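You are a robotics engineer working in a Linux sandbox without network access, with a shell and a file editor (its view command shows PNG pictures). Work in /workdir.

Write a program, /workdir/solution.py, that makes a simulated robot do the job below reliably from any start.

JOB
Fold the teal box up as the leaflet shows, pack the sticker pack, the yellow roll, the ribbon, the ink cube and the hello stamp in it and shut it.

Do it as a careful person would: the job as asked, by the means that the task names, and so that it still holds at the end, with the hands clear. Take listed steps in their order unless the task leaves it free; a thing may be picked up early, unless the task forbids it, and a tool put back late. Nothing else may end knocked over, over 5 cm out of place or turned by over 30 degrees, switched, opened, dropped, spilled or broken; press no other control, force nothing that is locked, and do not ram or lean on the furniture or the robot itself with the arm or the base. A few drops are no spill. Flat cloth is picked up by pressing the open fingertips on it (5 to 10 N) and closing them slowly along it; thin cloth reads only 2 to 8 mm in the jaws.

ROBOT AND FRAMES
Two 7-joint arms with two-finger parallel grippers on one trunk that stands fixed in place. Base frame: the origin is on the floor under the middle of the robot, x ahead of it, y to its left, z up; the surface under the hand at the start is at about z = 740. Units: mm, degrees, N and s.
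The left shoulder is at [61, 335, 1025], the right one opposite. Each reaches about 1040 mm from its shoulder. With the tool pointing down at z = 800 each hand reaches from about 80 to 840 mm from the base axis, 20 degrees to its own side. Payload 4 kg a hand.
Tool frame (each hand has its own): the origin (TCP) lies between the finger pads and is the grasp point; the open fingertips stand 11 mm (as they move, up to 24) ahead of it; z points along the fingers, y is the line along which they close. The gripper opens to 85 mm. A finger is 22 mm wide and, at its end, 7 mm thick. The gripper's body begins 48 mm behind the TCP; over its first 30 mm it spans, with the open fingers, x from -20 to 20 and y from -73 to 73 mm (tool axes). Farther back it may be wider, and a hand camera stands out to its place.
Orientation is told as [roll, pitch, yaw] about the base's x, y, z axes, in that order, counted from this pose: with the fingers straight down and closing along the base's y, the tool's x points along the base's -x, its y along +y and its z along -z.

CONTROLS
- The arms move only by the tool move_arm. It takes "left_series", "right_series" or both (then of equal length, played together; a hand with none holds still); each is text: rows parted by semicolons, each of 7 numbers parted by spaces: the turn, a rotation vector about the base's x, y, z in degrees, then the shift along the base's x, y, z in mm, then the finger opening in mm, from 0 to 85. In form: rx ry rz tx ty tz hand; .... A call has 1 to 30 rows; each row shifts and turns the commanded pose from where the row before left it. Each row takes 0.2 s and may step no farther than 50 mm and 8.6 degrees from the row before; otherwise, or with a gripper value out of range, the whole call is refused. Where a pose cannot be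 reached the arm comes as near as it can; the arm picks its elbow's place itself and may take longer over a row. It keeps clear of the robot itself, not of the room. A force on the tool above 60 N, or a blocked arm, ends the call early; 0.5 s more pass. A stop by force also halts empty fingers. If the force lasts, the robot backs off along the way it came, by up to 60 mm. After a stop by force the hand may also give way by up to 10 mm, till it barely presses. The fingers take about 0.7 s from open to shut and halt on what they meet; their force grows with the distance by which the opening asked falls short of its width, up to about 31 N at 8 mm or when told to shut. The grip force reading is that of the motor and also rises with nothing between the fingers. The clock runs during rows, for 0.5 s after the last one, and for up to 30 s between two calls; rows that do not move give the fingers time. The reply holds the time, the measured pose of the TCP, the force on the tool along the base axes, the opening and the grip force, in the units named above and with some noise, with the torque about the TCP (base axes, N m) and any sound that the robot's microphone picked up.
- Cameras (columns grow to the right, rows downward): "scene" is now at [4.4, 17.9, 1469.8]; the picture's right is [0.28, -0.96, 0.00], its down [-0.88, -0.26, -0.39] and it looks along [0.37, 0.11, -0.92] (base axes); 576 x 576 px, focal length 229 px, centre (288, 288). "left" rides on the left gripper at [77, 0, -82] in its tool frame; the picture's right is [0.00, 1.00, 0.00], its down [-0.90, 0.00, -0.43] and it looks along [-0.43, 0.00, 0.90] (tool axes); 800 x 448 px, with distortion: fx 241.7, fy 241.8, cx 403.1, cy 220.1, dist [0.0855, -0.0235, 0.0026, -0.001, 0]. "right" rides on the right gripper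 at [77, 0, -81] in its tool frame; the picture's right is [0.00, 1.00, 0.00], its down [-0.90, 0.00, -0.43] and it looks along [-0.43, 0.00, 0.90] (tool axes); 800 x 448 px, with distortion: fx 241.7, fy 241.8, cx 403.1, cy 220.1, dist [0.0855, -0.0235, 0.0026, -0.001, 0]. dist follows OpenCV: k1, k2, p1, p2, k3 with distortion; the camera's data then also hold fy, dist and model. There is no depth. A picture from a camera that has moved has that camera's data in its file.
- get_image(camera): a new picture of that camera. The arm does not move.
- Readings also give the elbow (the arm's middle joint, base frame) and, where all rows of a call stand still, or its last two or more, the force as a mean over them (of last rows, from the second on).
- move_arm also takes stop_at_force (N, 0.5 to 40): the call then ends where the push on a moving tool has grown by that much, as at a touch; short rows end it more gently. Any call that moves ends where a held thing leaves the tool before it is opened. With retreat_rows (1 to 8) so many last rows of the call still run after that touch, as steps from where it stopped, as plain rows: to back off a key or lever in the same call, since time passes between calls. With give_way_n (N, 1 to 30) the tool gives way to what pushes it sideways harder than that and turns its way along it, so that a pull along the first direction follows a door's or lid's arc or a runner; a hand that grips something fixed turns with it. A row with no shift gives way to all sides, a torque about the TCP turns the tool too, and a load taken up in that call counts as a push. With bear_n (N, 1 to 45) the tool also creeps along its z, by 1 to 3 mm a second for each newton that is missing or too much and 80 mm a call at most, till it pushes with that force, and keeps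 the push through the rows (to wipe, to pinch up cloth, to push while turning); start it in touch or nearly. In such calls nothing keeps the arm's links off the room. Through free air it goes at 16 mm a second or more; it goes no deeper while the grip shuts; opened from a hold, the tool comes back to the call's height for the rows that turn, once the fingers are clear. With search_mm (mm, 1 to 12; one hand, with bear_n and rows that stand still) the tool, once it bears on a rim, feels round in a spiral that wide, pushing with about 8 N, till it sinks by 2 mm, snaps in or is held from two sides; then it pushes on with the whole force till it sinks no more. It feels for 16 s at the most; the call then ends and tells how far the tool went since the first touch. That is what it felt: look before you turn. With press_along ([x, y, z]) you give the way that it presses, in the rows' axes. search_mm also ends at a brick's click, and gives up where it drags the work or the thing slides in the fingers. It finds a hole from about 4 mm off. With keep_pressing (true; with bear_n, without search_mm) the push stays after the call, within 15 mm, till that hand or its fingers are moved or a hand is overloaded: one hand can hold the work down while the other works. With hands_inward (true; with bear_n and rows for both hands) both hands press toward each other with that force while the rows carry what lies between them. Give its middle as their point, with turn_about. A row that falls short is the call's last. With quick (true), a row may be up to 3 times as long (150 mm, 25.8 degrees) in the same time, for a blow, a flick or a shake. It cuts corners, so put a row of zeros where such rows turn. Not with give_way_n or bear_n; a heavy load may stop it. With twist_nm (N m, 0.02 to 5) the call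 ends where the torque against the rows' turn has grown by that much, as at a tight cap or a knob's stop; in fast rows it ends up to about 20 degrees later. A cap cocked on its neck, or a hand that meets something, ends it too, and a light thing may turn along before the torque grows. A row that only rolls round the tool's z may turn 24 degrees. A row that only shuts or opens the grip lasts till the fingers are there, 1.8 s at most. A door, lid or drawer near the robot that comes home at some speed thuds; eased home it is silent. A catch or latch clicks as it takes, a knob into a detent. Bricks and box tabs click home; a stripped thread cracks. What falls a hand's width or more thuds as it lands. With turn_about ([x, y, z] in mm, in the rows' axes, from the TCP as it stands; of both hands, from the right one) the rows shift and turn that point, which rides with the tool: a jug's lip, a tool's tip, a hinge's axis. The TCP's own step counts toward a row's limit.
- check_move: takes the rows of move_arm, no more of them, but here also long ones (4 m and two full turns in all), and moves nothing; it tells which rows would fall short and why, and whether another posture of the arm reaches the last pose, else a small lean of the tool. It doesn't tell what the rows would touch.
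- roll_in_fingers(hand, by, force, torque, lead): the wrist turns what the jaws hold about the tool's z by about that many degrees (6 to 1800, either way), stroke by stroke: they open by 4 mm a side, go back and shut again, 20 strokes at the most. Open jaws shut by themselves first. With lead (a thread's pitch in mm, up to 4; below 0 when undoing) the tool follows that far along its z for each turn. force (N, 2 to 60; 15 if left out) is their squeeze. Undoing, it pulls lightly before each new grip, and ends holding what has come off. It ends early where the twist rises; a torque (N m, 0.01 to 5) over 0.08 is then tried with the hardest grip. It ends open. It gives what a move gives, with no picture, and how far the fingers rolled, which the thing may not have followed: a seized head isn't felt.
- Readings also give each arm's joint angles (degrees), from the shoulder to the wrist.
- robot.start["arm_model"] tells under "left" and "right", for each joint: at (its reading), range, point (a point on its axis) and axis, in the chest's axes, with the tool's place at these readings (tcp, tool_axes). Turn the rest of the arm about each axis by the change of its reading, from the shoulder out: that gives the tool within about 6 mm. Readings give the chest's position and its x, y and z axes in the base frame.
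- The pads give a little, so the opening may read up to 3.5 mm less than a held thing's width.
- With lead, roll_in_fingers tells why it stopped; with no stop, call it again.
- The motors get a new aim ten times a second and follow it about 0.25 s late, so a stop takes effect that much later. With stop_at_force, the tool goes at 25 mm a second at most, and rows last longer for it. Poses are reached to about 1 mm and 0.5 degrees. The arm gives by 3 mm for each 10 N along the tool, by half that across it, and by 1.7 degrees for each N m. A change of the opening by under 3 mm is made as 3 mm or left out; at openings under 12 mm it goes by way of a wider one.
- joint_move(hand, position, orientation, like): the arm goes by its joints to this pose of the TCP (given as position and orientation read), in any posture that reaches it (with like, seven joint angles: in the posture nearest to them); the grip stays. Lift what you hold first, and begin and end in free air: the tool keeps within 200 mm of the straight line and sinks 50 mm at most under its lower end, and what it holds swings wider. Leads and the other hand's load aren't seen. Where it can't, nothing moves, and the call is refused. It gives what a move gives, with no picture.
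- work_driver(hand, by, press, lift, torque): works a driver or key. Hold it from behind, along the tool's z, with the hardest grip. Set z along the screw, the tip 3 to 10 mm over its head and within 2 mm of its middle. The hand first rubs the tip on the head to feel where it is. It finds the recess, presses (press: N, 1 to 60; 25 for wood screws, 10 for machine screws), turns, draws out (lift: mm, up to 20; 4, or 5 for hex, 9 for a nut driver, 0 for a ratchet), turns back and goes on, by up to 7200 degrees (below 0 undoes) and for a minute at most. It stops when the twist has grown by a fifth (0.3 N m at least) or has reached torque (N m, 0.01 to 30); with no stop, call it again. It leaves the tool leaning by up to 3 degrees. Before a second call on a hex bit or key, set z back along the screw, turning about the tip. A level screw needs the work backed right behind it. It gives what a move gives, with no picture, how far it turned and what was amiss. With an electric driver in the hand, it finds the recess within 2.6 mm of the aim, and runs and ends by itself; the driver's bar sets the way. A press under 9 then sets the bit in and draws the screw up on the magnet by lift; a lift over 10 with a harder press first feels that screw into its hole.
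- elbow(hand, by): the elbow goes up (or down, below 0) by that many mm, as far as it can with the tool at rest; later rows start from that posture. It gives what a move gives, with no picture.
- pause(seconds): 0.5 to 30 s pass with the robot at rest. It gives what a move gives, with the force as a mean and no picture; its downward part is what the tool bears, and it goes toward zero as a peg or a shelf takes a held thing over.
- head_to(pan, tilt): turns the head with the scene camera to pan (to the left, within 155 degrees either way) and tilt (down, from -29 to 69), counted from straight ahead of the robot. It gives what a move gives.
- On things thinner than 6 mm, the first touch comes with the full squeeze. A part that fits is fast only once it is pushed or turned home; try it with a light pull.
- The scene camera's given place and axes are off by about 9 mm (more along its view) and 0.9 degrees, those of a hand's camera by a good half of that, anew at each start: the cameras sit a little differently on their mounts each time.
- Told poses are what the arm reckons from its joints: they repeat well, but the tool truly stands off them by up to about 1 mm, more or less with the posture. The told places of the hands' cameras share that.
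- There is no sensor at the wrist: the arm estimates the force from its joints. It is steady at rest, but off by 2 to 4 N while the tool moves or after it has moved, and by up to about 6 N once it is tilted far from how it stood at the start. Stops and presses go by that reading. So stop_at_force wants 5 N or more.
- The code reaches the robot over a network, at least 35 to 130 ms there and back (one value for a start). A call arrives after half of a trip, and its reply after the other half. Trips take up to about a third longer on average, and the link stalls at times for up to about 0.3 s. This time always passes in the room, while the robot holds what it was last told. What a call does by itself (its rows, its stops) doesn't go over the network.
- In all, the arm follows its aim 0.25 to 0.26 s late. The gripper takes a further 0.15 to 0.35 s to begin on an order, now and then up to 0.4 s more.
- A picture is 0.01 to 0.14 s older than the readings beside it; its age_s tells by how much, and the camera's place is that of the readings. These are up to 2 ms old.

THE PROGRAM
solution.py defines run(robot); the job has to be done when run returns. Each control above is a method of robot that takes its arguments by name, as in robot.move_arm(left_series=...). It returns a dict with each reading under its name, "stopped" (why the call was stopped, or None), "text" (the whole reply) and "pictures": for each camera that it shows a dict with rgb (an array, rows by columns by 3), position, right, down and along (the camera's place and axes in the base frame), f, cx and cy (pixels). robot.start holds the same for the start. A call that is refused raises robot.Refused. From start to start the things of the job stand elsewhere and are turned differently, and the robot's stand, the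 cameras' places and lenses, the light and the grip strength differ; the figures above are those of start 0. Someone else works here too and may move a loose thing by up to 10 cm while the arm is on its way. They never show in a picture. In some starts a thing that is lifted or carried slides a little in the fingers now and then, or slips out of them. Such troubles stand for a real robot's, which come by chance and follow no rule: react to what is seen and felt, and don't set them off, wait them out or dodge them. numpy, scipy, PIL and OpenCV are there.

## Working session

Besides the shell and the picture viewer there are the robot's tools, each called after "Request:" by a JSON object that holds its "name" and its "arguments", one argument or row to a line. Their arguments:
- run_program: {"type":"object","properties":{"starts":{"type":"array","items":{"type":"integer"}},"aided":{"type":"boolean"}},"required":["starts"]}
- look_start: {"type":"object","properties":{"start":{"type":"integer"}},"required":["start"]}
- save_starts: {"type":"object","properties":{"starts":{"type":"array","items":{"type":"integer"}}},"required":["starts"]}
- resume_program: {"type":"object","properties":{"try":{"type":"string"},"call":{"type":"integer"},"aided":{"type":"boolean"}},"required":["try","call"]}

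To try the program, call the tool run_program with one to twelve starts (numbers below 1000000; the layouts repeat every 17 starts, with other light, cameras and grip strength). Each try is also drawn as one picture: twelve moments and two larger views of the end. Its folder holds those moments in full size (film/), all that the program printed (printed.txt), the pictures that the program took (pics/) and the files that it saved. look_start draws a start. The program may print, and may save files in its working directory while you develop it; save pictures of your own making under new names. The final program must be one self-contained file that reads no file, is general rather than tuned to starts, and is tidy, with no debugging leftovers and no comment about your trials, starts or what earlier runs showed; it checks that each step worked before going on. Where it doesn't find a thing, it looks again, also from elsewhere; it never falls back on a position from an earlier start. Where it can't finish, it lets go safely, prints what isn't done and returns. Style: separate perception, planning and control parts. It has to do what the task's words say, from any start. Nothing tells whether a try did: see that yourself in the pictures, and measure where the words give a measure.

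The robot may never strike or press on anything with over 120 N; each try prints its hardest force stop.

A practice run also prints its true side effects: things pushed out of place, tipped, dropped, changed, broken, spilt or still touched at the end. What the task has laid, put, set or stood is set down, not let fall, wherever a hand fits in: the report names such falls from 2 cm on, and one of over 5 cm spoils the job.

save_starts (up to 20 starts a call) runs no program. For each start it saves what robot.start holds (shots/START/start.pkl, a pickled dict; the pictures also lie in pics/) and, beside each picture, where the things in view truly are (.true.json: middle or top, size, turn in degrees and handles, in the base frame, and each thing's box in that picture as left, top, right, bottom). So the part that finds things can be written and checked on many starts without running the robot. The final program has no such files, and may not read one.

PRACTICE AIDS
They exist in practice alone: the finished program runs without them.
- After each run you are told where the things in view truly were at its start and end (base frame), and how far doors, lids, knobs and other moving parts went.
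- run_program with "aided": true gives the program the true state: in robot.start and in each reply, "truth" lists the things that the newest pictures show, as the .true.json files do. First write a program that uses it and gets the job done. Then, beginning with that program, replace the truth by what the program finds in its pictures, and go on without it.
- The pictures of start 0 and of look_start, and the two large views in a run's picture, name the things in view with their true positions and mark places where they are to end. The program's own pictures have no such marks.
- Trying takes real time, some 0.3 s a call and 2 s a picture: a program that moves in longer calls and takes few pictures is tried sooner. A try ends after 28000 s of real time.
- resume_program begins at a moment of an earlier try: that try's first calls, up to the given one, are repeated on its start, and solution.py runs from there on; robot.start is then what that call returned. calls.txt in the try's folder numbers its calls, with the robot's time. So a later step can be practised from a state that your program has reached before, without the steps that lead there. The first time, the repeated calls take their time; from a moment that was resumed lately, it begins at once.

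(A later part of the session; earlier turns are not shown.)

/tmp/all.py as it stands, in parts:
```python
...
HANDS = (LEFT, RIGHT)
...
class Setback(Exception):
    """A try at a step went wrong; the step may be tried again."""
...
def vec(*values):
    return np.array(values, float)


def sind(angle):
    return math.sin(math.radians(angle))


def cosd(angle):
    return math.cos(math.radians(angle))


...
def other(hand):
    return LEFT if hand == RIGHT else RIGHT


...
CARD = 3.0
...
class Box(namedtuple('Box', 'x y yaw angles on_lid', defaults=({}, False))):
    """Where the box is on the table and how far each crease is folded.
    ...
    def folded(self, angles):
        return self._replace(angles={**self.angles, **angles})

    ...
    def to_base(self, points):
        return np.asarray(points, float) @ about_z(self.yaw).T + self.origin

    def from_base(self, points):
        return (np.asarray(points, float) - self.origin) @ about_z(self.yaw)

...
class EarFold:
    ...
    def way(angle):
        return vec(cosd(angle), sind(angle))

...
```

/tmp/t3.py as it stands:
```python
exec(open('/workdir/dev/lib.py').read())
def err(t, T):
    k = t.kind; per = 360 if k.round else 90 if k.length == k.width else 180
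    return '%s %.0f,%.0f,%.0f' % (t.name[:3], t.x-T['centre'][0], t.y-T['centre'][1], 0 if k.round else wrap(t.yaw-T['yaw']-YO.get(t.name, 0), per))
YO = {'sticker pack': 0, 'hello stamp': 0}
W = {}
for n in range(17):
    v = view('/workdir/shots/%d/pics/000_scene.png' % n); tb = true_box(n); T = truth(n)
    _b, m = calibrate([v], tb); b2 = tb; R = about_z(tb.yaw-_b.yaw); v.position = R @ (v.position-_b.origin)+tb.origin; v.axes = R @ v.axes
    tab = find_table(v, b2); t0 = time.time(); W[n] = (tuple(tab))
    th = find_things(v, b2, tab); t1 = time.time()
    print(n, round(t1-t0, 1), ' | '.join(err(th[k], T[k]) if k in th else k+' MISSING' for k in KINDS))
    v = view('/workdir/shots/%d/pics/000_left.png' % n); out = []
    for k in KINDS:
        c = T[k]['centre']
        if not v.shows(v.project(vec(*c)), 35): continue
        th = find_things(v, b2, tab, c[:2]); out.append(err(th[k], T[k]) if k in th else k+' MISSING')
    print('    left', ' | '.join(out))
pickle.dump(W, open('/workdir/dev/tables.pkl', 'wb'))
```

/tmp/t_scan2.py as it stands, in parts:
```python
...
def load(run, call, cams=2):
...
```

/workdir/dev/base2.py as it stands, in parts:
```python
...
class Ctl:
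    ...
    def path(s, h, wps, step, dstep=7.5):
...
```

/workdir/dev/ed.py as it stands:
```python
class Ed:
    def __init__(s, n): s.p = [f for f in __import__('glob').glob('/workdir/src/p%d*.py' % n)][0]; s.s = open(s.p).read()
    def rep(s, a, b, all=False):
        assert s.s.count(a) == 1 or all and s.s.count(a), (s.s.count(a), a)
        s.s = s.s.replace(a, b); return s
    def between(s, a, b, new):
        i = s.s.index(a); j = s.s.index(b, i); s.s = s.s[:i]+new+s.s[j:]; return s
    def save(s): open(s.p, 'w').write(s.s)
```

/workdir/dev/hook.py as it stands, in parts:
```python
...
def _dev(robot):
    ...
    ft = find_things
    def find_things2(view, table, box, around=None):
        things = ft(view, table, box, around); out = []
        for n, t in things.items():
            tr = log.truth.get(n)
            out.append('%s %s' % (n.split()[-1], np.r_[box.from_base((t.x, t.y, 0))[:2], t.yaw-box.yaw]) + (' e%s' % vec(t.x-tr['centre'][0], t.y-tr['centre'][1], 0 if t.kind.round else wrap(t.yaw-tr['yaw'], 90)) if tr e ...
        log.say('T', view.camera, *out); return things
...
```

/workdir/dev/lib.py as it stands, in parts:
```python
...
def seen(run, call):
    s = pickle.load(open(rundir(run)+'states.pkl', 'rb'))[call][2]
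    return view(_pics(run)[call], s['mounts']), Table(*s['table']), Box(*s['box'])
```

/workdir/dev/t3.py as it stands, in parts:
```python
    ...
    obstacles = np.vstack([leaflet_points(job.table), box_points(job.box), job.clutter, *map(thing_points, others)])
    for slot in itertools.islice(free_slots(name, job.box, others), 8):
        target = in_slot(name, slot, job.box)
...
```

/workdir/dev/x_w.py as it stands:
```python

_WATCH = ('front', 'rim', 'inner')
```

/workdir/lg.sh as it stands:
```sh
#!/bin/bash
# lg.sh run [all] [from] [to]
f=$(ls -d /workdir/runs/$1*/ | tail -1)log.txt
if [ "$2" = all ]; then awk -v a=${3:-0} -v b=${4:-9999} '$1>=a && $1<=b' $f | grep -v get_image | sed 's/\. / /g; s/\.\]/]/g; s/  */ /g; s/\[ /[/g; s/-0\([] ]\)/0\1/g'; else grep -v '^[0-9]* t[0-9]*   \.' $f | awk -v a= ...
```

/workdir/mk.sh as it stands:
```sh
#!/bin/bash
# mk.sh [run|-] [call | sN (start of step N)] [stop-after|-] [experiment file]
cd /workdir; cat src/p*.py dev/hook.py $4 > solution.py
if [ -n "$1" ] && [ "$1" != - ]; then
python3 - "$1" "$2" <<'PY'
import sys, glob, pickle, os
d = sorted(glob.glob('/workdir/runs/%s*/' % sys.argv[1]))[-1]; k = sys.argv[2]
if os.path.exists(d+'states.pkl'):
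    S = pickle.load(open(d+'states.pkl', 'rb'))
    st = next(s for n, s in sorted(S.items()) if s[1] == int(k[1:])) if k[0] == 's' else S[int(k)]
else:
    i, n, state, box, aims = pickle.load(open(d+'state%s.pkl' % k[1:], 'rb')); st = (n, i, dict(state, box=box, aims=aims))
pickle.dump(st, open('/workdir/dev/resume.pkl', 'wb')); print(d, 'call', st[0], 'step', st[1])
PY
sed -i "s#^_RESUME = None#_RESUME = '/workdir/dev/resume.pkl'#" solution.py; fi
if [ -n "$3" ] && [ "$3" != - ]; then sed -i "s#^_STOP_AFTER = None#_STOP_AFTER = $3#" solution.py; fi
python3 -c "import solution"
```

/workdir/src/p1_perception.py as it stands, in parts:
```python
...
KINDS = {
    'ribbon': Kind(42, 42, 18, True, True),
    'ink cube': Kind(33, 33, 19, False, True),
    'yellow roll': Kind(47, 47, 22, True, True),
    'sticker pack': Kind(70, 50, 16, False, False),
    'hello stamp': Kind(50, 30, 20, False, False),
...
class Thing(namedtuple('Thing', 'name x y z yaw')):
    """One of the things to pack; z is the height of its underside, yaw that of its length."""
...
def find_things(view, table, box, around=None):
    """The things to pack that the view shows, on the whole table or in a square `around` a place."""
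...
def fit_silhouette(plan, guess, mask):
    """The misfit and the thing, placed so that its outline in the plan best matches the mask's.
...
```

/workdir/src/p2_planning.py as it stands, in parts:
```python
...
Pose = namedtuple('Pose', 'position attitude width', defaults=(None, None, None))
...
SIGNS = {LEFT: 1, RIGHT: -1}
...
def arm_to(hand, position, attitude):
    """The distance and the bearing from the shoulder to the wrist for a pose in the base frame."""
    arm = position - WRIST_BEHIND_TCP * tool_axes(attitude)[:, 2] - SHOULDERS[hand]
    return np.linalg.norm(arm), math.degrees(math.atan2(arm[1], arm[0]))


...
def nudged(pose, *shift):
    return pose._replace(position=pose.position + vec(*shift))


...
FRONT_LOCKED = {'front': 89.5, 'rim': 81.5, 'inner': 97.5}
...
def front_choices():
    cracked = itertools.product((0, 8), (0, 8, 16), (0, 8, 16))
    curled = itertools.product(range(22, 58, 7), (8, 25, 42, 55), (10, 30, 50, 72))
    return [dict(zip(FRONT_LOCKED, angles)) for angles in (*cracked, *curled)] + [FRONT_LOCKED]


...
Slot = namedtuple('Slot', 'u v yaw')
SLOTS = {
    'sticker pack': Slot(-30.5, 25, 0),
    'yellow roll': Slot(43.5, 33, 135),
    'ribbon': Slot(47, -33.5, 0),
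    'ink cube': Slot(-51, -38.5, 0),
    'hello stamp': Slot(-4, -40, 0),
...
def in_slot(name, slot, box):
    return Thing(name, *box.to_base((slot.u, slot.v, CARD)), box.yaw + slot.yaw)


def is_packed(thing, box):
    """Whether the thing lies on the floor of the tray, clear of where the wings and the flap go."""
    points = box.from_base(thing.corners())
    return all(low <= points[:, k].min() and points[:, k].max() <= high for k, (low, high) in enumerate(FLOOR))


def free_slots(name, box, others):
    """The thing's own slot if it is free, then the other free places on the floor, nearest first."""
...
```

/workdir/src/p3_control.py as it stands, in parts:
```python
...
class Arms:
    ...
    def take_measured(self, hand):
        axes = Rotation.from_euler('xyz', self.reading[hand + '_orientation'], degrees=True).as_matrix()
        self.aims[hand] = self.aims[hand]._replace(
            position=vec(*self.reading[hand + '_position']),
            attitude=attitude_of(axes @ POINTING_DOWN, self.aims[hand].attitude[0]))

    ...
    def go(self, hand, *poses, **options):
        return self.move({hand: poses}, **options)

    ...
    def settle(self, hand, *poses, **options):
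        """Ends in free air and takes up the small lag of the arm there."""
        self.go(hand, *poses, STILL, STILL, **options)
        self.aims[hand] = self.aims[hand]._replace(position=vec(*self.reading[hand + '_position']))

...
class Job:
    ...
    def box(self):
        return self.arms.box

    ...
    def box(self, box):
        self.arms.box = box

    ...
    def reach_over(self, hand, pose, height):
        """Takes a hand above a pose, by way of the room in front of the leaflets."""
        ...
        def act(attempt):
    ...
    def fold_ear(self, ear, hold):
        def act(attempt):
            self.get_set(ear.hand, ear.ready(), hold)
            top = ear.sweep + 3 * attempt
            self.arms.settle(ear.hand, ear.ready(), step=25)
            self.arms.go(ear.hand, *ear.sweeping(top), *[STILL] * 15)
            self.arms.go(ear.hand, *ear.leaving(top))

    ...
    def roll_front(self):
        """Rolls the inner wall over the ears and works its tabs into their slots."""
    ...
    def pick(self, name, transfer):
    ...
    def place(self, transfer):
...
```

```bash
cd /workdir; cp -r src src_bak_$(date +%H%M); cat > /tmp/e1.py <<'EOF'
import sys; sys.path.insert(0, '/workdir/dev')
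from ed import Ed
e = Ed(0)
e.rep('''class Box(namedtuple('Box', 'x y yaw angles on_lid', defaults=({}, False))):
    """Where the box is on the table and how far each crease is folded.

    With `on_lid`, the back wall and the lid lie on the table and the tray is tipped up instead.
    """
''', '''class Box(namedtuple('Box', 'x y yaw angles on_lid fixed', defaults=({}, False, ()))):
    """Where the box is on the table and how far each crease is folded.

    With `on_lid`, the back wall and the lid lie on the table and the tray is tipped up instead.
    The creases named in `fixed` are done with and are not measured any more.
    """
''')
e.rep('''    def angle(self, name):
''', '''    def settled(self, angles):
        return self.folded(angles)._replace(fixed=(*self.fixed, *angles))

    def angle(self, name):
''')
e.save()

e = Ed(1)
e.rep('''if abs(angle) > 2 and name not in unsure]''', '''if abs(angle) > 2 and name not in (*unsure, *box.fixed)]''')
e.rep('''class Thing(namedtuple('Thing', 'name x y z yaw')):
    """One of the things to pack; z is the height of its underside, yaw that of its length."""

    @property
    def kind(self):
        return KINDS[self.name]
''', '''class Thing(namedtuple('Thing', 'name x y z yaw on_side', defaults=(False,))):
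    """One of the things to pack; z is the height of its underside, yaw that of its length."""

    @property
    def kind(self):
        kind = KINDS[self.name]
        return kind._replace(width=kind.height, height=kind.width) if self.on_side else kind

    def postures(self):
        """The ways in which it may lie after a fall."""
        kind = KINDS[self.name]
        return [self._replace(on_side=on_side) for on_side in (False, True)[:1 + (kind.width < 40)]]
''')
e.rep('''def find_things(view, table, box, around=None):
    """The things to pack that the view shows, on the whole table or in a square `around` a place."""
''', '''def find_things(view, table, box, around=None, fallen=()):
    """The things to pack that the view shows, on the whole table or in a square `around` a place.

    Those named in `fallen` may lie on their sides.
    """
''')
e.rep('''            cost, thing = fit_silhouette(plan, Thing(name, *middle + vec(0, 0, CARD * in_tray), 0), body)
''', '''            guess = Thing(name, *middle + vec(0, 0, CARD * in_tray), 0)
            cost, thing = min(fit_silhouette(plan, way, body) for way in (guess.postures() if name in fallen else [guess]))
''')
e.save()

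e = Ed(2)
e.rep('''        return [{self.name: angle, self.side: box.angle(self.side) - sag}
                for angle in range(-44, 121, 4) for sag''', '''        return [{self.name: angle, self.side: box.angle(self.side) - sag}
                for angle in range(-44, 97, 4) for sag''')
e.rep('''FRONT_LOCKED = {'front': 89.5, 'rim': 81.5, 'inner': 97.5}
''', '''FRONT_WALL = ('front', 'rim', 'inner')
LOCKED_TRAY = {'front': 89.5, 'rim': 81, 'inner': 98, 'far side': 89, 'near side': 89,
               'far front ear': 89.5, 'near front ear': 89.5}
''')
e.between('def front_choices():', 'def tray_lifter', '''def front_choices(box):
    """How the front wall may have been left; where it bears on the ears, the sides sag outward."""
    cracked = itertools.product((0, 8), (0, 8, 16), (0, 8, 16))
    curled = itertools.product(range(22, 58, 7), (8, 25, 42, 55), (10, 30, 50, 72))
    upright = {name: box.angle(name) for name in LOCKED_TRAY if name not in FRONT_WALL}
    choices = [{**upright, **dict(zip(FRONT_WALL, angles))} for angles in (*cracked, *curled)]
    sagged = [{**choice, 'far side': far, 'near side': near} for choice in choices
              if choice['front'] >= 50 and choice['rim'] < 30 for far, near in ((67, 79), (79, 67), (67, 67))]
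    return choices + sagged + [LOCKED_TRAY]


''')
e.rep('''def in_slot(name, slot, box):
    return Thing(name, *box.to_base((slot.u, slot.v, CARD)), box.yaw + slot.yaw)
''', '''def in_slot(thing, slot, box):
    return Thing(thing.name, *box.to_base((slot.u, slot.v, CARD)), box.yaw + slot.yaw, thing.on_side)
''')
e.between('def free_slots(', 'def thing_points', '''def free_slots(thing, box, others):
    """The thing's own slot if it is free, then the other free places on the floor, nearest first."""
    own, tried = SLOTS[thing.name], []
    grid = [Slot(u, v, yaw) for u in range(-54, 55, 3) for v in range(-51, 52, 3) for yaw in (0, 90)]
    taken = [other.outline() for other in others if np.abs(box.from_base(other[1:4])).max() < 120]
    for slot in [own] + sorted(grid, key=lambda s: math.hypot(s.u - own.u, s.v - own.v)):
        if any(slot.yaw == near.yaw and math.dist(slot[:2], near[:2]) < 5 for near in tried):
            continue
        laid = in_slot(thing, slot, box)
        if is_packed(laid, box) and all(gap_between(laid.outline(), outline) > 2.5 + 1.5 * (slot is not own)
                                        for outline in taken):
            tried.append(slot)
            yield slot


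def gap_between(first, second):
    """The width of the widest straight lane between two convex outlines."""
    return ((first @ BEARINGS.T).min(0) - (second @ BEARINGS.T).max(0)).max()


''')
e.rep('''    target, kind = in_slot(thing.name, slot, box), thing.kind''', '''    target, kind = in_slot(thing, slot, box), thing.kind''')
e.rep('''FLOOR = (-73, 73), (-70, 66)
''', '''FLOOR = (-73, 73), (-70, 66)
BEARINGS = np.array([(cosd(angle), sind(angle)) for angle in range(360)])
''')
e.save()

e = Ed(3)
e.rep('''        self.aims, self.clicks = {}, 0
        for hand in HANDS:
            position = vec(*self.reading[hand + '_position'])
            bearing = arm_to(hand, position, (0, 0, 0))[1]
            yaw = bearing + SIGNS[hand] * (170 - self.reading[hand + '_joint angles'][6])
            self.aims[hand] = Pose(position, vec(yaw, 0, 0), min(85.0, self.width(hand)))
            self.take_measured(hand)
''', '''        self.aims, self.clicks = {}, 0

    def take_over(self, hand):
        """Brings an arm into its usual posture, if need be, and reads how far its wrist is wound."""
        joints = self.reading[hand + '_joint angles']
        if min(joints[1], joints[5]) < 0 or max(abs(joints[0]), abs(joints[4])) > 100:
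            try:
                self.reading = self.robot.joint_move(
                    hand=hand, position=list(self.reading[hand + '_position']),
                    orientation=list(self.reading[hand + '_orientation']), like=[0, 25, 0, 90, 0, 75, -150 * SIGNS[hand]])
            except self.robot.Refused as refusal:
                print(f'the {hand} arm keeps its posture: {refusal}')
        position = vec(*self.reading[hand + '_position'])
        yaw = arm_to(hand, position, (0, 0, 0))[1] + SIGNS[hand] * (170 - self.reading[hand + '_joint angles'][6])
        self.aims[hand] = Pose(position, vec(yaw, 0, 0), min(85.0, self.width(hand)))
        self.take_measured(hand)
''')
e.rep('''            last, self.aims[hand] = self.aims[hand], row
            turn''', '''            last = self.aims[hand]
            share = 1 / max(1, math.dist(row.position, last.position) / 48, math.dist(row.attitude, last.attitude) / 8)
            self.aims[hand] = row = row._replace(position=last.position + share * (row.position - last.position),
                                                 attitude=last.attitude + share * (row.attitude - last.attitude))
            turn''')
e.rep('''    TRIES = 4
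''', '''    TRIES = 4
    FOLD_TRIES = 6
''')
e.rep('''        self.mounts, self.things = {}, {}
''', '''        self.mounts, self.things, self.fallen = {}, {}, set()
''')
e.rep('''        """Finds the blank, calibrates the cameras on it and maps the table."""
''', '''        """Finds the blank, calibrates the cameras on it and maps the table."""
        for hand in HANDS:
            self.arms.take_over(hand)
''')
e.rep('''        for attempt in range(self.TRIES):
            if done():
                return
            try:
                act(attempt)''', '''        for attempt in range(self.FOLD_TRIES):
            if done():
                return
            try:
                act(min(attempt, 3))''')
e.rep('''            self.fold_ear(ear, hold)

''', '''            self.fold_ear(ear, hold)
            if ear.name not in LOCKED_TRAY:
                self.box = self.box.settled({ear.name: min(self.box.angle(ear.name), 90)})

''')
e.rep('''    def curl_front(self):
        def bend():
            return sum(map(self.box.angle, FRONT_LOCKED))

''', '''    def front_bend(self):
        return sum(map(self.box.angle, FRONT_WALL))

    def curl_front(self, choices):
''')
e.rep("if bend() < 10:", "if self.front_bend() < 10:")
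e.rep("lambda: bend() > 60, act, front_choices())", "lambda: self.front_bend() > 60, act, choices)")
e.rep("def roll_front(self):", "def roll_front(self, choices):")
e.rep("lambda: sum(map(self.box.angle, FRONT_LOCKED)) > 250, act, front_choices())", "lambda: self.front_bend() > 250, act, choices)")
e.rep('''        self.curl_front()
        self.roll_front()
''', '''        choices = front_choices(self.box)
        self.curl_front(choices)
        self.roll_front(choices)
        self.box = self.box.settled(LOCKED_TRAY)
''')
e.rep("things = find_things(view, self.table, self.box, around)", "things = find_things(view, self.table, self.box, around, self.fallen)")
e.rep("free_slots(name, self.box, others), 12)", "free_slots(self.things[name], self.box, others), 16)")
e.between('''    def pick(self, name, transfer):''', '''    def place(''', '''    def pick(self, name, transfer):
        """Takes a thing; a fallen one may turn out to lie otherwise than it seemed."""
        arms, hand, thing = self.arms, transfer.hand, self.things[name]
        widths = [way.kind.width for way in (thing.postures() if name in self.fallen else [thing])]
        self.reach_over(hand, transfer.grasp, 105)
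        arms.settle(hand, nudged(transfer.grasp, 0, 0, 28), step=30)
        if arms.go(hand, transfer.grasp, step=10, stop_at_force=12):
            raise Setback('the fingers met something on their way down')
        arms.go(hand, *[Pose(width=min(widths) - 9)] * 5)
        width = min(widths, key=lambda width: abs(arms.width(hand) + 1 - width))
        if abs(arms.width(hand) + 1 - width) > 4:
            raise Setback('it is not between the fingers')
        self.load = transfer._replace(place=transfer.place._replace(width=transfer.place.width + width - thing.kind.width))

''')
e.rep('''    def place(self, transfer):
        arms, hand = self.arms, transfer.hand
''', '''    def place(self):
        arms, transfer, hand = self.arms, self.load, self.load.hand
''')
e.rep("self.place(transfer)", "self.place()")
e.rep('''                print(f'packing the {name}: {setback}')
''', '''                print(f'packing the {name}: {setback}')
                if self.load:
                    self.fallen.add(name)
''')
e.save()
EOF
python3 /tmp/e1.py; sed -i 's/def find_things2(view, table, box, around=None):/def find_things2(view, table, box, around=None, fallen=()):/; s/things = ft(view, table, box, around); out/things = ft(view, table, box, around, fallen); out/; s/out.append(.%s %s. % (n.split()\[-1\], np/out.append("%s %s" % (n.split()[-1]+"_SIDE"*t.on_side, np/' dev/hook.py; grep -n "_SIDE" dev/hook.py | cut -c1-150; ./mk.sh; ./lg.sh 057_start17 "" 320 400 | cut -c1-200
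```

```text
57:            out.append("%s %s" % (n.split()[-1]+"_SIDE"*t.on_side, np.r_[box.from_base((t.x, t.y, 0))[:2], t.yaw-box.yaw]) + (' e%s' % vec(t.x-tr['
323 t737 M 0.78 all 0.78 [409.8 -237.1 2.1] err [-0.2 0.9 0.1] fs 82/89 ns 88/89 ffe 88/90 fbe 88/86 nfe 82/90 nbe 102/86 front 91/89 rim 81/80 inner 97/98 back 40/40 flap 50/51 fw 91/93 nw 93/94
323 t737 T left ribbon [46.8 -32.3 -2.1] e[-1.2 0.3 0. ] cube [-47.3 -35.8 -89.1] e[-0.1 0.4 1. ] roll [43.6 32.3 -2.1] e[-1.9 0.8 0. ] pack [-31.8 25.6 -0.6] e[-0.9 0.3 0.5]
323 t737 ===== 11 packing the hello stamp
323 t737 !! packing the hello stamp: there is no room to take it
326 t748 M 0.75 0.64 all 0.71 [410.7 -238.5 2.1] err [0.7 -0.5 0.1] fs 89/89 ns 89/89 ffe 88/90 fbe 86/86 nfe 83/90 nbe 102/86 front 91/89 rim 81/80 inner 97/98 back 39/40 flap 50/51 fw 92/93 nw 91/94
329 t754 M 0.82 all 0.82 [409.6 -237. 2.2] err [-0.4 1. 0.2] fs 90/89 ns 89/89 ffe 88/90 fbe 86/86 nfe 83/90 nbe 102/86 front 91/89 rim 81/80 inner 97/98 back 40/40 flap 50/51 fw 92/93 nw 93/94
329 t754 T left ribbon [47. -32.2 -2.2] e[-1.2 0.6 0. ] cube [-47.2 -35.6 -89.2] e[-0.2 0.7 1. ] roll [43.7 32.4 -2.2] e[-1.9 1.1 0. ] pack [-32. 25.4 -0.7] e[-1.3 0.2 0.5]
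331 t756 M 0.82 all 0.82 [409.7 -237.3 2.1] err [-0.3 0.7 0.1] fs 91/89 ns 89/89 ffe 88/90 fbe 86/86 nfe 83/90 nbe 102/86 front 90/89 rim 81/80 inner 97/98 back 40/40 flap 50/51 fw 92/93 nw 94/94
331 t756 T left ribbon [47.1 -32.2 -2.1] e[-1.1 0.2 0. ] cube [-47.3 -35.6 -89.1] e[-0.3 0.3 1. ] roll [43.7 32.4 -2.1] e[-1.9 0.7 0. ] pack [-31.8 25.8 -0.6] e[-1.1 0.2 0.5]
333 t762 T scene ribbon [51.4 -33.3 -2.1] e[3.2 -0.6 0. ] cube [-48.1 -33.9 -89.1] e[-1.1 2. 1. ] roll [49. 31.4 -2.1] e[3.5 -0.1 0. ] pack [-31. 26.2 -2.1] e[-0.3 0.7 -1. ] stamp [-70.8 573.4 9.9] e[
335 t767 T left stamp [-69.7 575. 11.4] e[-0.5 0.7 -0.5]
341 t779 !! packing the hello stamp: it slipped out of the fingers
345 t784 M 0.77 0.66 all 0.72 [410.8 -238.5 2.1] err [0.8 -0.5 0.1] fs 89/89 ns 89/89 ffe 88/90 fbe 87/86 nfe 84/90 nbe 102/86 front 91/89 rim 81/80 inner 97/98 back 39/40 flap 51/51 fw 92/93 nw 92/94
348 t789 M 0.82 all 0.82 [409.5 -237.3 2.2] err [-0.5 0.7 0.2] fs 90/89 ns 89/89 ffe 88/90 fbe 86/86 nfe 84/90 nbe 102/86 front 91/89 rim 81/80 inner 97/98 back 40/40 flap 51/51 fw 92/93 nw 93/94
348 t789 T left ribbon [46.9 -32.3 -2.2] e[-1.4 0.3 0. ] cube [-47.2 -35.6 -90.7] e[-0.3 0.3 -0.5] roll [43.7 32.4 -2.2] e[-2.1 0.7 0. ] pack [-32.1 25.6 -0.7] e[-1.5 0.1 0.5]
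350 t791 M 0.81 all 0.81 [409.6 -237.2 2.2] err [-0.4 0.8 0.2] fs 91/89 ns 89/89 ffe 88/90 fbe 86/86 nfe 84/90 nbe 101/86 front 91/89 rim 81/80 inner 97/98 back 40/40 flap 51/51 fw 92/93 nw 94/94
350 t791 T left ribbon [47. -32.4 -2.2] e[-1.2 0.2 0. ] cube [-47. -35.6 -90.7] e[-0.1 0.4 -0.5] roll [43.8 32.2 -2.2] e[-1.9 0.6 0. ] pack [-32.1 25.4 -0.7] e[-1.5 -0.1 0.5]
352 t798 T scene ribbon [51.5 -33.1 -2.2] e[3.3 -0.4 0. ] cube [-48.1 -34. -87.7] e[-1.2 2. 2.5] roll [49.1 31.4 -2.2] e[3.5 -0.1 0. ] pack [-30.9 26.1 -2.2] e[-0.3 0.7 -1. ] stamp [-25.7 335.4 -48.7]
354 t804 T left stamp [-30.8 337.3 -45.7] e[-1.9 1.6 4.5]
358 t812 !! packing the hello stamp: it is not between the fingers
362 t817 M 0.77 0.66 all 0.72 [410.6 -238.8 2.2] err [0.6 -0.8 0.2] fs 89/89 ns 89/89 ffe 88/90 fbe 87/86 nfe 84/90 nbe 101/86 front 90/89 rim 81/80 inner 97/98 back 39/40 flap 51/51 fw 92/93 nw 91/94
365 t822 M 0.82 all 0.82 [409.3 -237.5 2.1] err [-0.7 0.5 0.1] fs 90/89 ns 89/89 ffe 88/90 fbe 86/86 nfe 84/90 nbe 101/86 front 90/89 rim 81/80 inner 97/98 back 40/40 flap 51/51 fw 92/93 nw 93/94
365 t822 T left ribbon [47.2 -32. -2.1] e[-1.3 0.2 0. ] cube [-47.1 -35.3 -90.6] e[-0.4 0.4 -0.5] roll [43.9 32.8 -2.1] e[-2.1 0.9 0. ] pack [-32.1 26. -0.6] e[-1.8 0.3 0.5]
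365 t822 !! packing the hello stamp: there is no room to take it
368 t832 M 0.77 0.65 all 0.72 [410.9 -238.6 2.1] err [0.9 -0.6 0.1] fs 89/89 ns 89/89 ffe 88/90 fbe 87/86 nfe 84/90 nbe 101/86 front 90/89 rim 81/80 inner 97/98 back 39/40 flap 51/51 fw 92/93 nw 92/94
371 t837 M 0.82 all 0.82 [409.4 -237.9 2.2] err [-0.6 0.1 0.2] fs 90/89 ns 89/89 ffe 88/90 fbe 87/86 nfe 84/90 nbe 101/86 front 90/89 rim 81/80 inner 97/98 back 40/40 flap 51/51 fw 92/93 nw 93/94
371 t837 T left ribbon [47.1 -32. -2.2] e[-1.3 0. 0. ] cube [-47.1 -35.2 -89.2] e[-0.3 0.2 1. ] roll [43.7 32.7 -2.2] e[-2.1 0.5 0. ] pack [-31.6 25.8 -0.7] e[-1.1 -0.3 0.5]
373 t840 M 0.81 all 0.81 [409.5 -237.4 2.2] err [-0.5 0.6 0.2] fs 91/89 ns 89/89 ffe 88/90 fbe 86/86 nfe 84/90 nbe 101/86 front 90/89 rim 81/80 inner 97/98 back 40/40 flap 51/51 fw 92/93 nw 94/94
373 t840 T left ribbon [47.1 -32.1 -2.2] e[-1.2 0.3 0. ] cube [-47.1 -35.6 -90.7] e[-0.2 0.2 -0.5] roll [43.8 32.5 -2.2] e[-2. 0.7 0. ] pack [-31.8 25.3 -0.7] e[-1.3 -0.3 0.5]
375 t846 T scene ribbon [51.6 -33.1 -2.2] e[3.3 -0.5 0. ] cube [-48.1 -33.7 -87.7] e[-1.3 2.1 2.5] roll [49.2 31.5 -2.2] e[3.4 -0. 0. ] pack [-30.8 26.2 -2.2] e[-0.3 0.7 -1. ] stamp [-25.6 335.7 -48.7
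377 t852 T left stamp [-29.9 337.7 -51.7] e[-1.2 2. -3.5]
381 t860 !! packing the hello stamp: it is not between the fingers
385 t864 M 0.78 0.65 all 0.72 [410.9 -238.7 2.1] err [0.9 -0.7 0.1] fs 89/89 ns 89/89 ffe 88/90 fbe 87/86 nfe 85/90 nbe 101/86 front 91/89 rim 81/80 inner 97/98 back 39/40 flap 51/51 fw 92/93 nw 92/94
388 t870 M 0.82 all 0.82 [409.5 -237.8 2.1] err [-0.5 0.2 0.1] fs 90/89 ns 89/89 ffe 88/90 fbe 87/86 nfe 85/90 nbe 100/86 front 90/89 rim 81/80 inner 97/98 back 40/40 flap 51/51 fw 92/93 nw 93/94
388 t870 T left ribbon [47.2 -31.8 -2.1] e[-1.2 0.3 0. ] cube [-47.1 -35.2 -90.6] e[-0.3 0.3 -0.5] roll [43.8 32.8 -2.1] e[-2. 0.7 0. ] pack [-32.1 26. -0.6] e[-1.6 0. 0.5]
388 t870 !! packing the hello stamp: there is no room to take it
391 t881 M 0.77 0.64 all 0.71 [410.7 -238.7 2.1] err [0.7 -0.7 0.1] fs 89/89 ns 89/89 ffe 88/90 fbe 87/86 nfe 85/90 nbe 100/86 front 91/89 rim 81/80 inner 97/98 back 39/40 flap 51/51 fw 92/93 nw 92/94
394 t887 M 0.82 all 0.82 [409.5 -237.8 2.2] err [-0.5 0.2 0.2] fs 90/89 ns 89/89 ffe 88/90 fbe 86/86 nfe 85/90 nbe 100/86 front 90/89 rim 81/80 inner 97/98 back 40/40 flap 51/51 fw 92/93 nw 93/94
394 t887 T left ribbon [47.2 -32. -2.2] e[-1.1 0.1 0. ] cube [-47. -35.3 -90.7] e[-0.1 0.2 -0.5] roll [44. 32.8 -2.2] e[-1.8 0.7 0. ] pack [-31.9 25.9 -0.7] e[-1.3 -0.1 0.5]
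396 t889 M 0.83 all 0.83 [409.5 -237.7 2.2] err [-0.5 0.3 0.2] fs 91/89 ns 89/89 ffe 88/90 fbe 86/86 nfe 85/90 nbe 100/86 front 90/89 rim 81/80 inner 97/98 back 40/40 flap 51/51 fw 92/93 nw 94/94
396 t889 T left ribbon [47.2 -32. -2.2] e[-1.2 0.1 0. ] cube [-47.1 -35.3 -89.2] e[-0.2 0.3 1. ] roll [43.8 32.7 -2.2] e[-2. 0.6 0. ] pack [-32.1 26. -0.7] e[-1.6 0.1 0.5]
398 t896 T scene ribbon [51.6 -32.6 -2.2] e[3.3 -0.4 0. ] cube [-48.1 -33.4 -87.7] e[-1.3 2.1 2.5] roll [49.2 31.8 -2.2] e[3.4 -0. 0. ] pack [-26.8 24.4 0.8] e[3.8 -1.3 2. ] stamp [-24.5 337.2 -48.7] 
400 t902 T left stamp [-29.6 338.2 -44.2] e[-1.8 1.1 6. ]
```

```bash
cd /workdir; grep -h -B1 "slipped" runs/04[9]*/log.txt runs/05*/log.txt | grep -v '^--' | cut -c1-250 | sed 's/  */ /g' | head -40; cat > dev/t4.py <<'EOF'
exec(open('/workdir/dev/lib.py').read())
run = sys.argv[1]
for c in map(int, sys.argv[2:]):
    v, table, box = seen(run, c)
    for fallen in ((), ('hello stamp', 'ink cube')):
        T = find_things(v, table, box, None, fallen)
        if v.camera != 'scene':
            T = {n: find_things(v, table, box, t[1:3], fallen).get(n) for n, t in T.items() if n in ('hello stamp', 'ink cube')}
        print(c, v.camera, [(n, np.r_[box.from_base(t[1:4])[:2], t.yaw-box.yaw], t.on_side) for n, t in T.items() if t and n in ('hello stamp', 'ink cube')])
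EOF
python3 dev/t4.py 057_start17 331 333 335 352 354 375 377 398 400
```

```text
320 t693 . place 1701 l [124. 324. 69.] F[ 1. 0. -1.] w19.3 r [ -78. -327. 261.] F[-0. -1. 1.] w0.0 front=89.4 rim=81.1 inner=97.9 stopped in row 3 (left hand): the held thing left the tool; the commanded pose is now the measured one 
320 t693 !! packing the hello stamp: it slipped out of the fingers
341 t779 . fly 1276 l [-38. 278. 68.] F[-0. -0. 0.] w19.2 r [ -43. -321. 259.] F[ 1. 0. -0.] w0.0 front=89.4 rim=80.5 inner=98.5 stopped in row 14 (left hand): the held thing left the tool; the commanded pose is now the measured one 
341 t779 !! packing the hello stamp: it slipped out of the fingers
356 t802 . place 1756 l [-51. -38. 60.] F[-1. 0. 0.] w24.0 r [ -84. -321. 259.] F[ 1. -0. -0.] w0.0 front=89.5 rim=78.8 inner=100.1 stopped in row 3 (left hand): the held thing left the tool; the commanded pose is now the measured one 
356 t802 !! packing the ink cube: it slipped out of the fingers
331 left [('ink cube', array([-47.24, -36.01, -89.18]), False)]
331 left [('ink cube', array([-47.24, -36.01, -89.18]), False)]
333 scene [('ink cube', array([-48.1 , -33.89, -89.14]), False), ('hello stamp', array([-70.78, 573.42,   9.86]), False)]
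333 scene [('ink cube', array([-48.1 , -33.89, -89.14]), False), ('hello stamp', array([-70.78, 573.42,   9.86]), False)]
335 left [('hello stamp', array([-69.75, 575.03,  12.86]), False)]
335 left [('hello stamp', array([-69.75, 575.03,  12.86]), False)]
352 scene [('ink cube', array([-48.08, -34.  , -87.66]), False), ('hello stamp', array([-25.71, 335.42, -48.66]), False)]
352 scene [('ink cube', array([-48.08, -34.  , -87.66]), False), ('hello stamp', array([-28.36, 334.74, -51.66]), True)]
354 left [('hello stamp', array([-30.16, 337.59, -54.66]), False)]
354 left [('hello stamp', array([-28.61, 335.09, -48.66]), True)]
375 scene [('ink cube', array([-48.07, -33.73, -87.67]), False), ('hello stamp', array([-25.6 , 335.68, -48.67]), False)]
375 scene [('ink cube', array([-48.07, -33.73, -87.67]), False), ('hello stamp', array([-28.2 , 334.97, -51.67]), True)]
377 left [('hello stamp', array([-29.8 , 337.74, -53.17]), False)]
377 left [('hello stamp', array([-28.41, 335.61, -47.17]), True)]
398 scene [('ink cube', array([-48.05, -33.45, -87.66]), False), ('hello stamp', array([-24.55, 337.21, -48.66]), False)]
398 scene [('ink cube', array([-48.05, -33.45, -87.66]), False), ('hello stamp', array([-27.12, 336.49, -50.16]), True)]
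400 left [('hello stamp', array([-29.72, 338.37, -44.16]), False)]
400 left [('hello stamp', array([-27.6 , 336.33, -48.66]), True)]
```

```bash
cd /workdir; cat dev/mock.py; sed -i 's/free_slots(name, job.box, others)/free_slots(job.things[name], job.box, others)/; s/in_slot(name, slot/in_slot(job.things[name], slot/' dev/t3.py; python3 dev/t3.py 057_start17 354 "hello stamp" | cut -c1-250
```

```text
"""Runs the control code against a kinematic stand-in and reports reach and clearances."""
import sys; sys.path.insert(0,'/workdir/dev')
exec(open('/workdir/dev/lib.py').read())
import geo
from scipy.spatial import cKDTree
class Mock:
    class Refused(Exception): pass
    def __init__(s, n):
        s.start = pickle.load(open('/workdir/shots/%d/start.pkl' % n, 'rb')); s.log = []; s.t = 0; s.calls = 0
        s.P = {h: [vec(*s.start[h+'_position']), POINTING_DOWN.copy(), 85] for h in HANDS}
    def move_arm(s, left_series, right_series, **o):
        rows = {h: [list(map(float, r.split())) for r in x.split(';')] for h, x in ((LEFT, left_series), (RIGHT, right_series))}
        assert len(rows[LEFT]) == len(rows[RIGHT]) <= 30
        for k in range(len(rows[LEFT])):
            for h in HANDS:
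                r = vec(*rows[h][k]); assert np.linalg.norm(r[:3]) <= 8.6 and np.linalg.norm(r[3:6]) <= 50, r
                s.P[h] = [s.P[h][0]+r[3:6], rotation(r[:3]) @ s.P[h][1], r[6]]
            s.log.append((s.step, sys._getframe(2).f_code.co_name+':%d' % sys._getframe(2).f_lineno if sys._getframe(2).f_code.co_name not in ('go',) else sys._getframe(3).f_code.co_name+':%d' % sys._getframe(3).f_lineno, s.job.box, dict(s.P), dict(s.job.things)))
        s.t += 0.2*len(rows[LEFT])+0.6; s.calls += 1
        out = dict(s.start, stopped=None, text='')
        for h in HANDS:
            p, R, w = s.P[h]
            out[h+'_position'] = p; out[h+'_orientation'] = Rotation.from_matrix(R @ POINTING_DOWN).as_euler('xyz', degrees=True)
            out[h+'_width'] = w + (9 if s.grip else 0); out[h+'_ft_force'] = (0, 0, 0)
        return out
def simulate(n):
    m = Mock(n); m.grip = False; job = Job(m); m.job = job; m.step = ''
    v = view('/workdir/shots/%d/pics/000_scene.png' % n); b = true_box(n)
    def survey():
        job.box = b; job.table = find_table(v, b)
        for left_yaw, right_yaw, z in ((250, -90, 140), (180, -180, 100), (90, -265, 160)):
            job.arms.move({LEFT: [job.lookout(150, z, left_yaw), STILL], RIGHT: [job.lookout(-170, z, right_yaw), STILL]})
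        job.notice(v); job.clutter = find_clutter(v, b, job.table, job.things.values()); job.notice = lambda view, around=None: list(SLOTS)
    job.survey = survey; job.view = lambda c: None
    def measure(cameras=HANDS, choices=()):
        m.pics = getattr(m, 'pics', 0)+len(cameras)
        if choices:
            names = list(choices[0])
            if names == ['back']: a = {'back': 40}
            elif 'lid' in names: a = {}
            elif 'rim' in names: a = {'front': 36, 'rim': 41, 'inner': 14} if job.box.angle('front') < 5 else FRONT_LOCKED
            else: a = {names[0]: 100 if 'wing' in names[0] else 56 if names[0] == 'flap' else 86}
            job.box = job.box.folded(a)
        return [None]*len(cameras)
    job.measure = measure
    def press(hand, force): job.arms.shift(hand, 0, 0, -3, wait=6)
    job.arms.press = press
    def wrapgrip(f):
        def g(*a):
            m.grip = True; f(*a); m.grip = False
        return g
    job.slide_box = wrapgrip(job.slide_box); job.pick = wrapgrip(job.pick)
    place = job.place
    def place2(tr):
        place(tr); name = m.step[12:]; job.things[name] = in_slot(name, SLOTS[name], job.box)
    job.place = place2
    for name, step in job.steps():
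        m.step = name; step()
    return m, job
NAMES = {'far side':'far','near side':'near','far front ear':'farF','far back ear':'farB','near front ear':'nearF','near back ear':'nearB','rim':'top','far wing':'farW','near wing':'nearW'}
_cl = {}
def cloud(P):
    w = round(P[2])
    if w not in _cl:
        G = geo.gripper(w); _cl[w] = G[np.unique(np.round(G/np.where(G[:, 2:] > -20, 3, 7)), axis=0, return_index=True)[1]]
    return _cl[w] @ P[1].T+P[0]
def report(n, boxcheck=False):
    m, job = simulate(n); worst = {}
    leaf = cKDTree(np.array([vec(*p, TABLE_TOP)+vec(LEAFLET_SLOPE*h, 0, h) for f in job.table.leaflets for p in np.linspace(*f, 100) for h in np.linspace(0, 265, 60)]))
    cl = cKDTree(np.vstack([job.clutter, job.clutter-(0,0,30)]))
    def note(key, val, lim):
        if val < lim and val < worst.get(key, 1e9): worst[key] = val
    last = None
    for step, where, box, P, things in m.log:
        if last and all(np.allclose(P[h][0], last[h][0]) and np.allclose(P[h][1], last[h][1]) for h in HANDS): continue
        last = P
        C = {h: cloud(P[h]) for h in HANDS}
        if np.linalg.norm(P[LEFT][0]-P[RIGHT][0]) < 330: note((step, where, 'hands'), cKDTree(C[LEFT], balanced_tree=False, compact_nodes=False).query(C[RIGHT], distance_upper_bound=40)[0].min(), 20)
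        for h in HANDS:
            note((step, where, h, 'leaflet'), leaf.query(C[h], distance_upper_bound=30)[0].min(), 12)
            note((step, where, h, 'clutter'), cl.query(C[h], distance_upper_bound=30)[0].min(), 12)
            pts = [np.zeros((1,3))]+[thing_points(t) for t in things.values() if t.name != step[12:]]
            note((step, where, h, 'things'), cKDTree(np.vstack(pts)).query(C[h], distance_upper_bound=30)[0].min(), 3.5 if step[:4] == 'pack' else 10)
            d = np.linalg.norm(P[h][0]-310*P[h][1][:, 2]-SHOULDERS[h])
            note((step, where, h, 'far'), 734-d, 15); note((step, where, h, 'close'), d-245, 10)
            if boxcheck:
                G = C[h][C[h][:, 2] < TABLE_TOP+260]
                if len(G) and np.linalg.norm(P[h][0][:2]-box.origin[:2]) < 420:
                    for (name, panel), R, t in zip(PANELS.items(), *box.frames()):
                        q = (G-t) @ R; q = q[np.abs(q[:, 2]-1.5) < 10]
                        if not len(q) or 'tab' in name: continue
                        c = np.array(panel.outline, float); e = np.roll(c, -1, 0)-c; e /= np.linalg.norm(e, axis=1)[:, None]
                        o = q[:, None, :2]-c; out = np.maximum(0, (e[:, 1]*o[..., 0]-e[:, 0]*o[..., 1]).max(1))
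                        if name not in ("base",) and where[:5] not in ("crack","shift") and not (name in ("lid","back") and step[:3]=="the"): note((step, where, h, name), np.hypot(out, q[:, 2]-1.5).min()-1.5, 6)
    print(n, 'time %.0f calls %d pics %d' % (m.t, m.calls, m.pics))
    groups = {}
    for k, val in worst.items(): groups.setdefault(k[:2], []).append(' '.join(k[2:])+' %.0f' % val)
    for k, val in groups.items(): print('   ', *k, '|', ', '.join(val))
if __name__ == '__main__':
    for n in sys.argv[1:]: report(int(n.rstrip('b')), n[-1] == 'b')
{'sticker pack': array([-30.9 ,  26.09,   3.  ]), 'yellow roll': array([49.12, 31.35,  3.  ]), 'ribbon': array([ 51.48, -33.11,   3.  ]), 'ink cube': array([-48.08, -34.  ,   3.  ]), 'hello stamp': array([-25.71, 335.42,   0.  ])} Box(x=np.float64(40
Slot(u=-3, v=-39, yaw=90) ['0.4', '0.3', '1.0', '0.4', '1.0', '0.3'] None 0.83
Slot(u=0, v=-39, yaw=0) ['7.0', '6.8', '6.8', '7.0', '6.8', '6.8'] ('left', array([ -4.12, -39.  ,  34.35]), array([180., -10.,   0.])) 0.68
Slot(u=-9, v=-39, yaw=90) ['0.2', '0.1', '0.2', '0.2', '0.2', '0.1'] None 0.84
Slot(u=-6, v=-45, yaw=90) ['0.3', '0.3', '0.2', '0.3', '0.2', '0.3'] None 0.80
Slot(u=0, v=-45, yaw=0) ['12.9', '12.8', '12.8', '12.9', '12.8', '12.8'] ('left', array([ -4.12, -45.  ,  34.35]), array([180., -10.,   0.])) 0.71
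Slot(u=0, v=-45, yaw=90) ['0.3', '0.5', '0.7', '0.3', '0.7', '0.5'] None 0.62
Slot(u=-3, v=-33, yaw=90) ['0.3', '0.5', '0.6', '0.3', '0.6', '0.5'] None 0.59
Slot(u=3, v=-39, yaw=90) ['0.8', '0.2', '0.9', '0.8', '0.9', '0.2'] None 0.58
```

```bash
cd /workdir; ./mk.sh - - - dev/x_w.py
```

```text
(no output)
```

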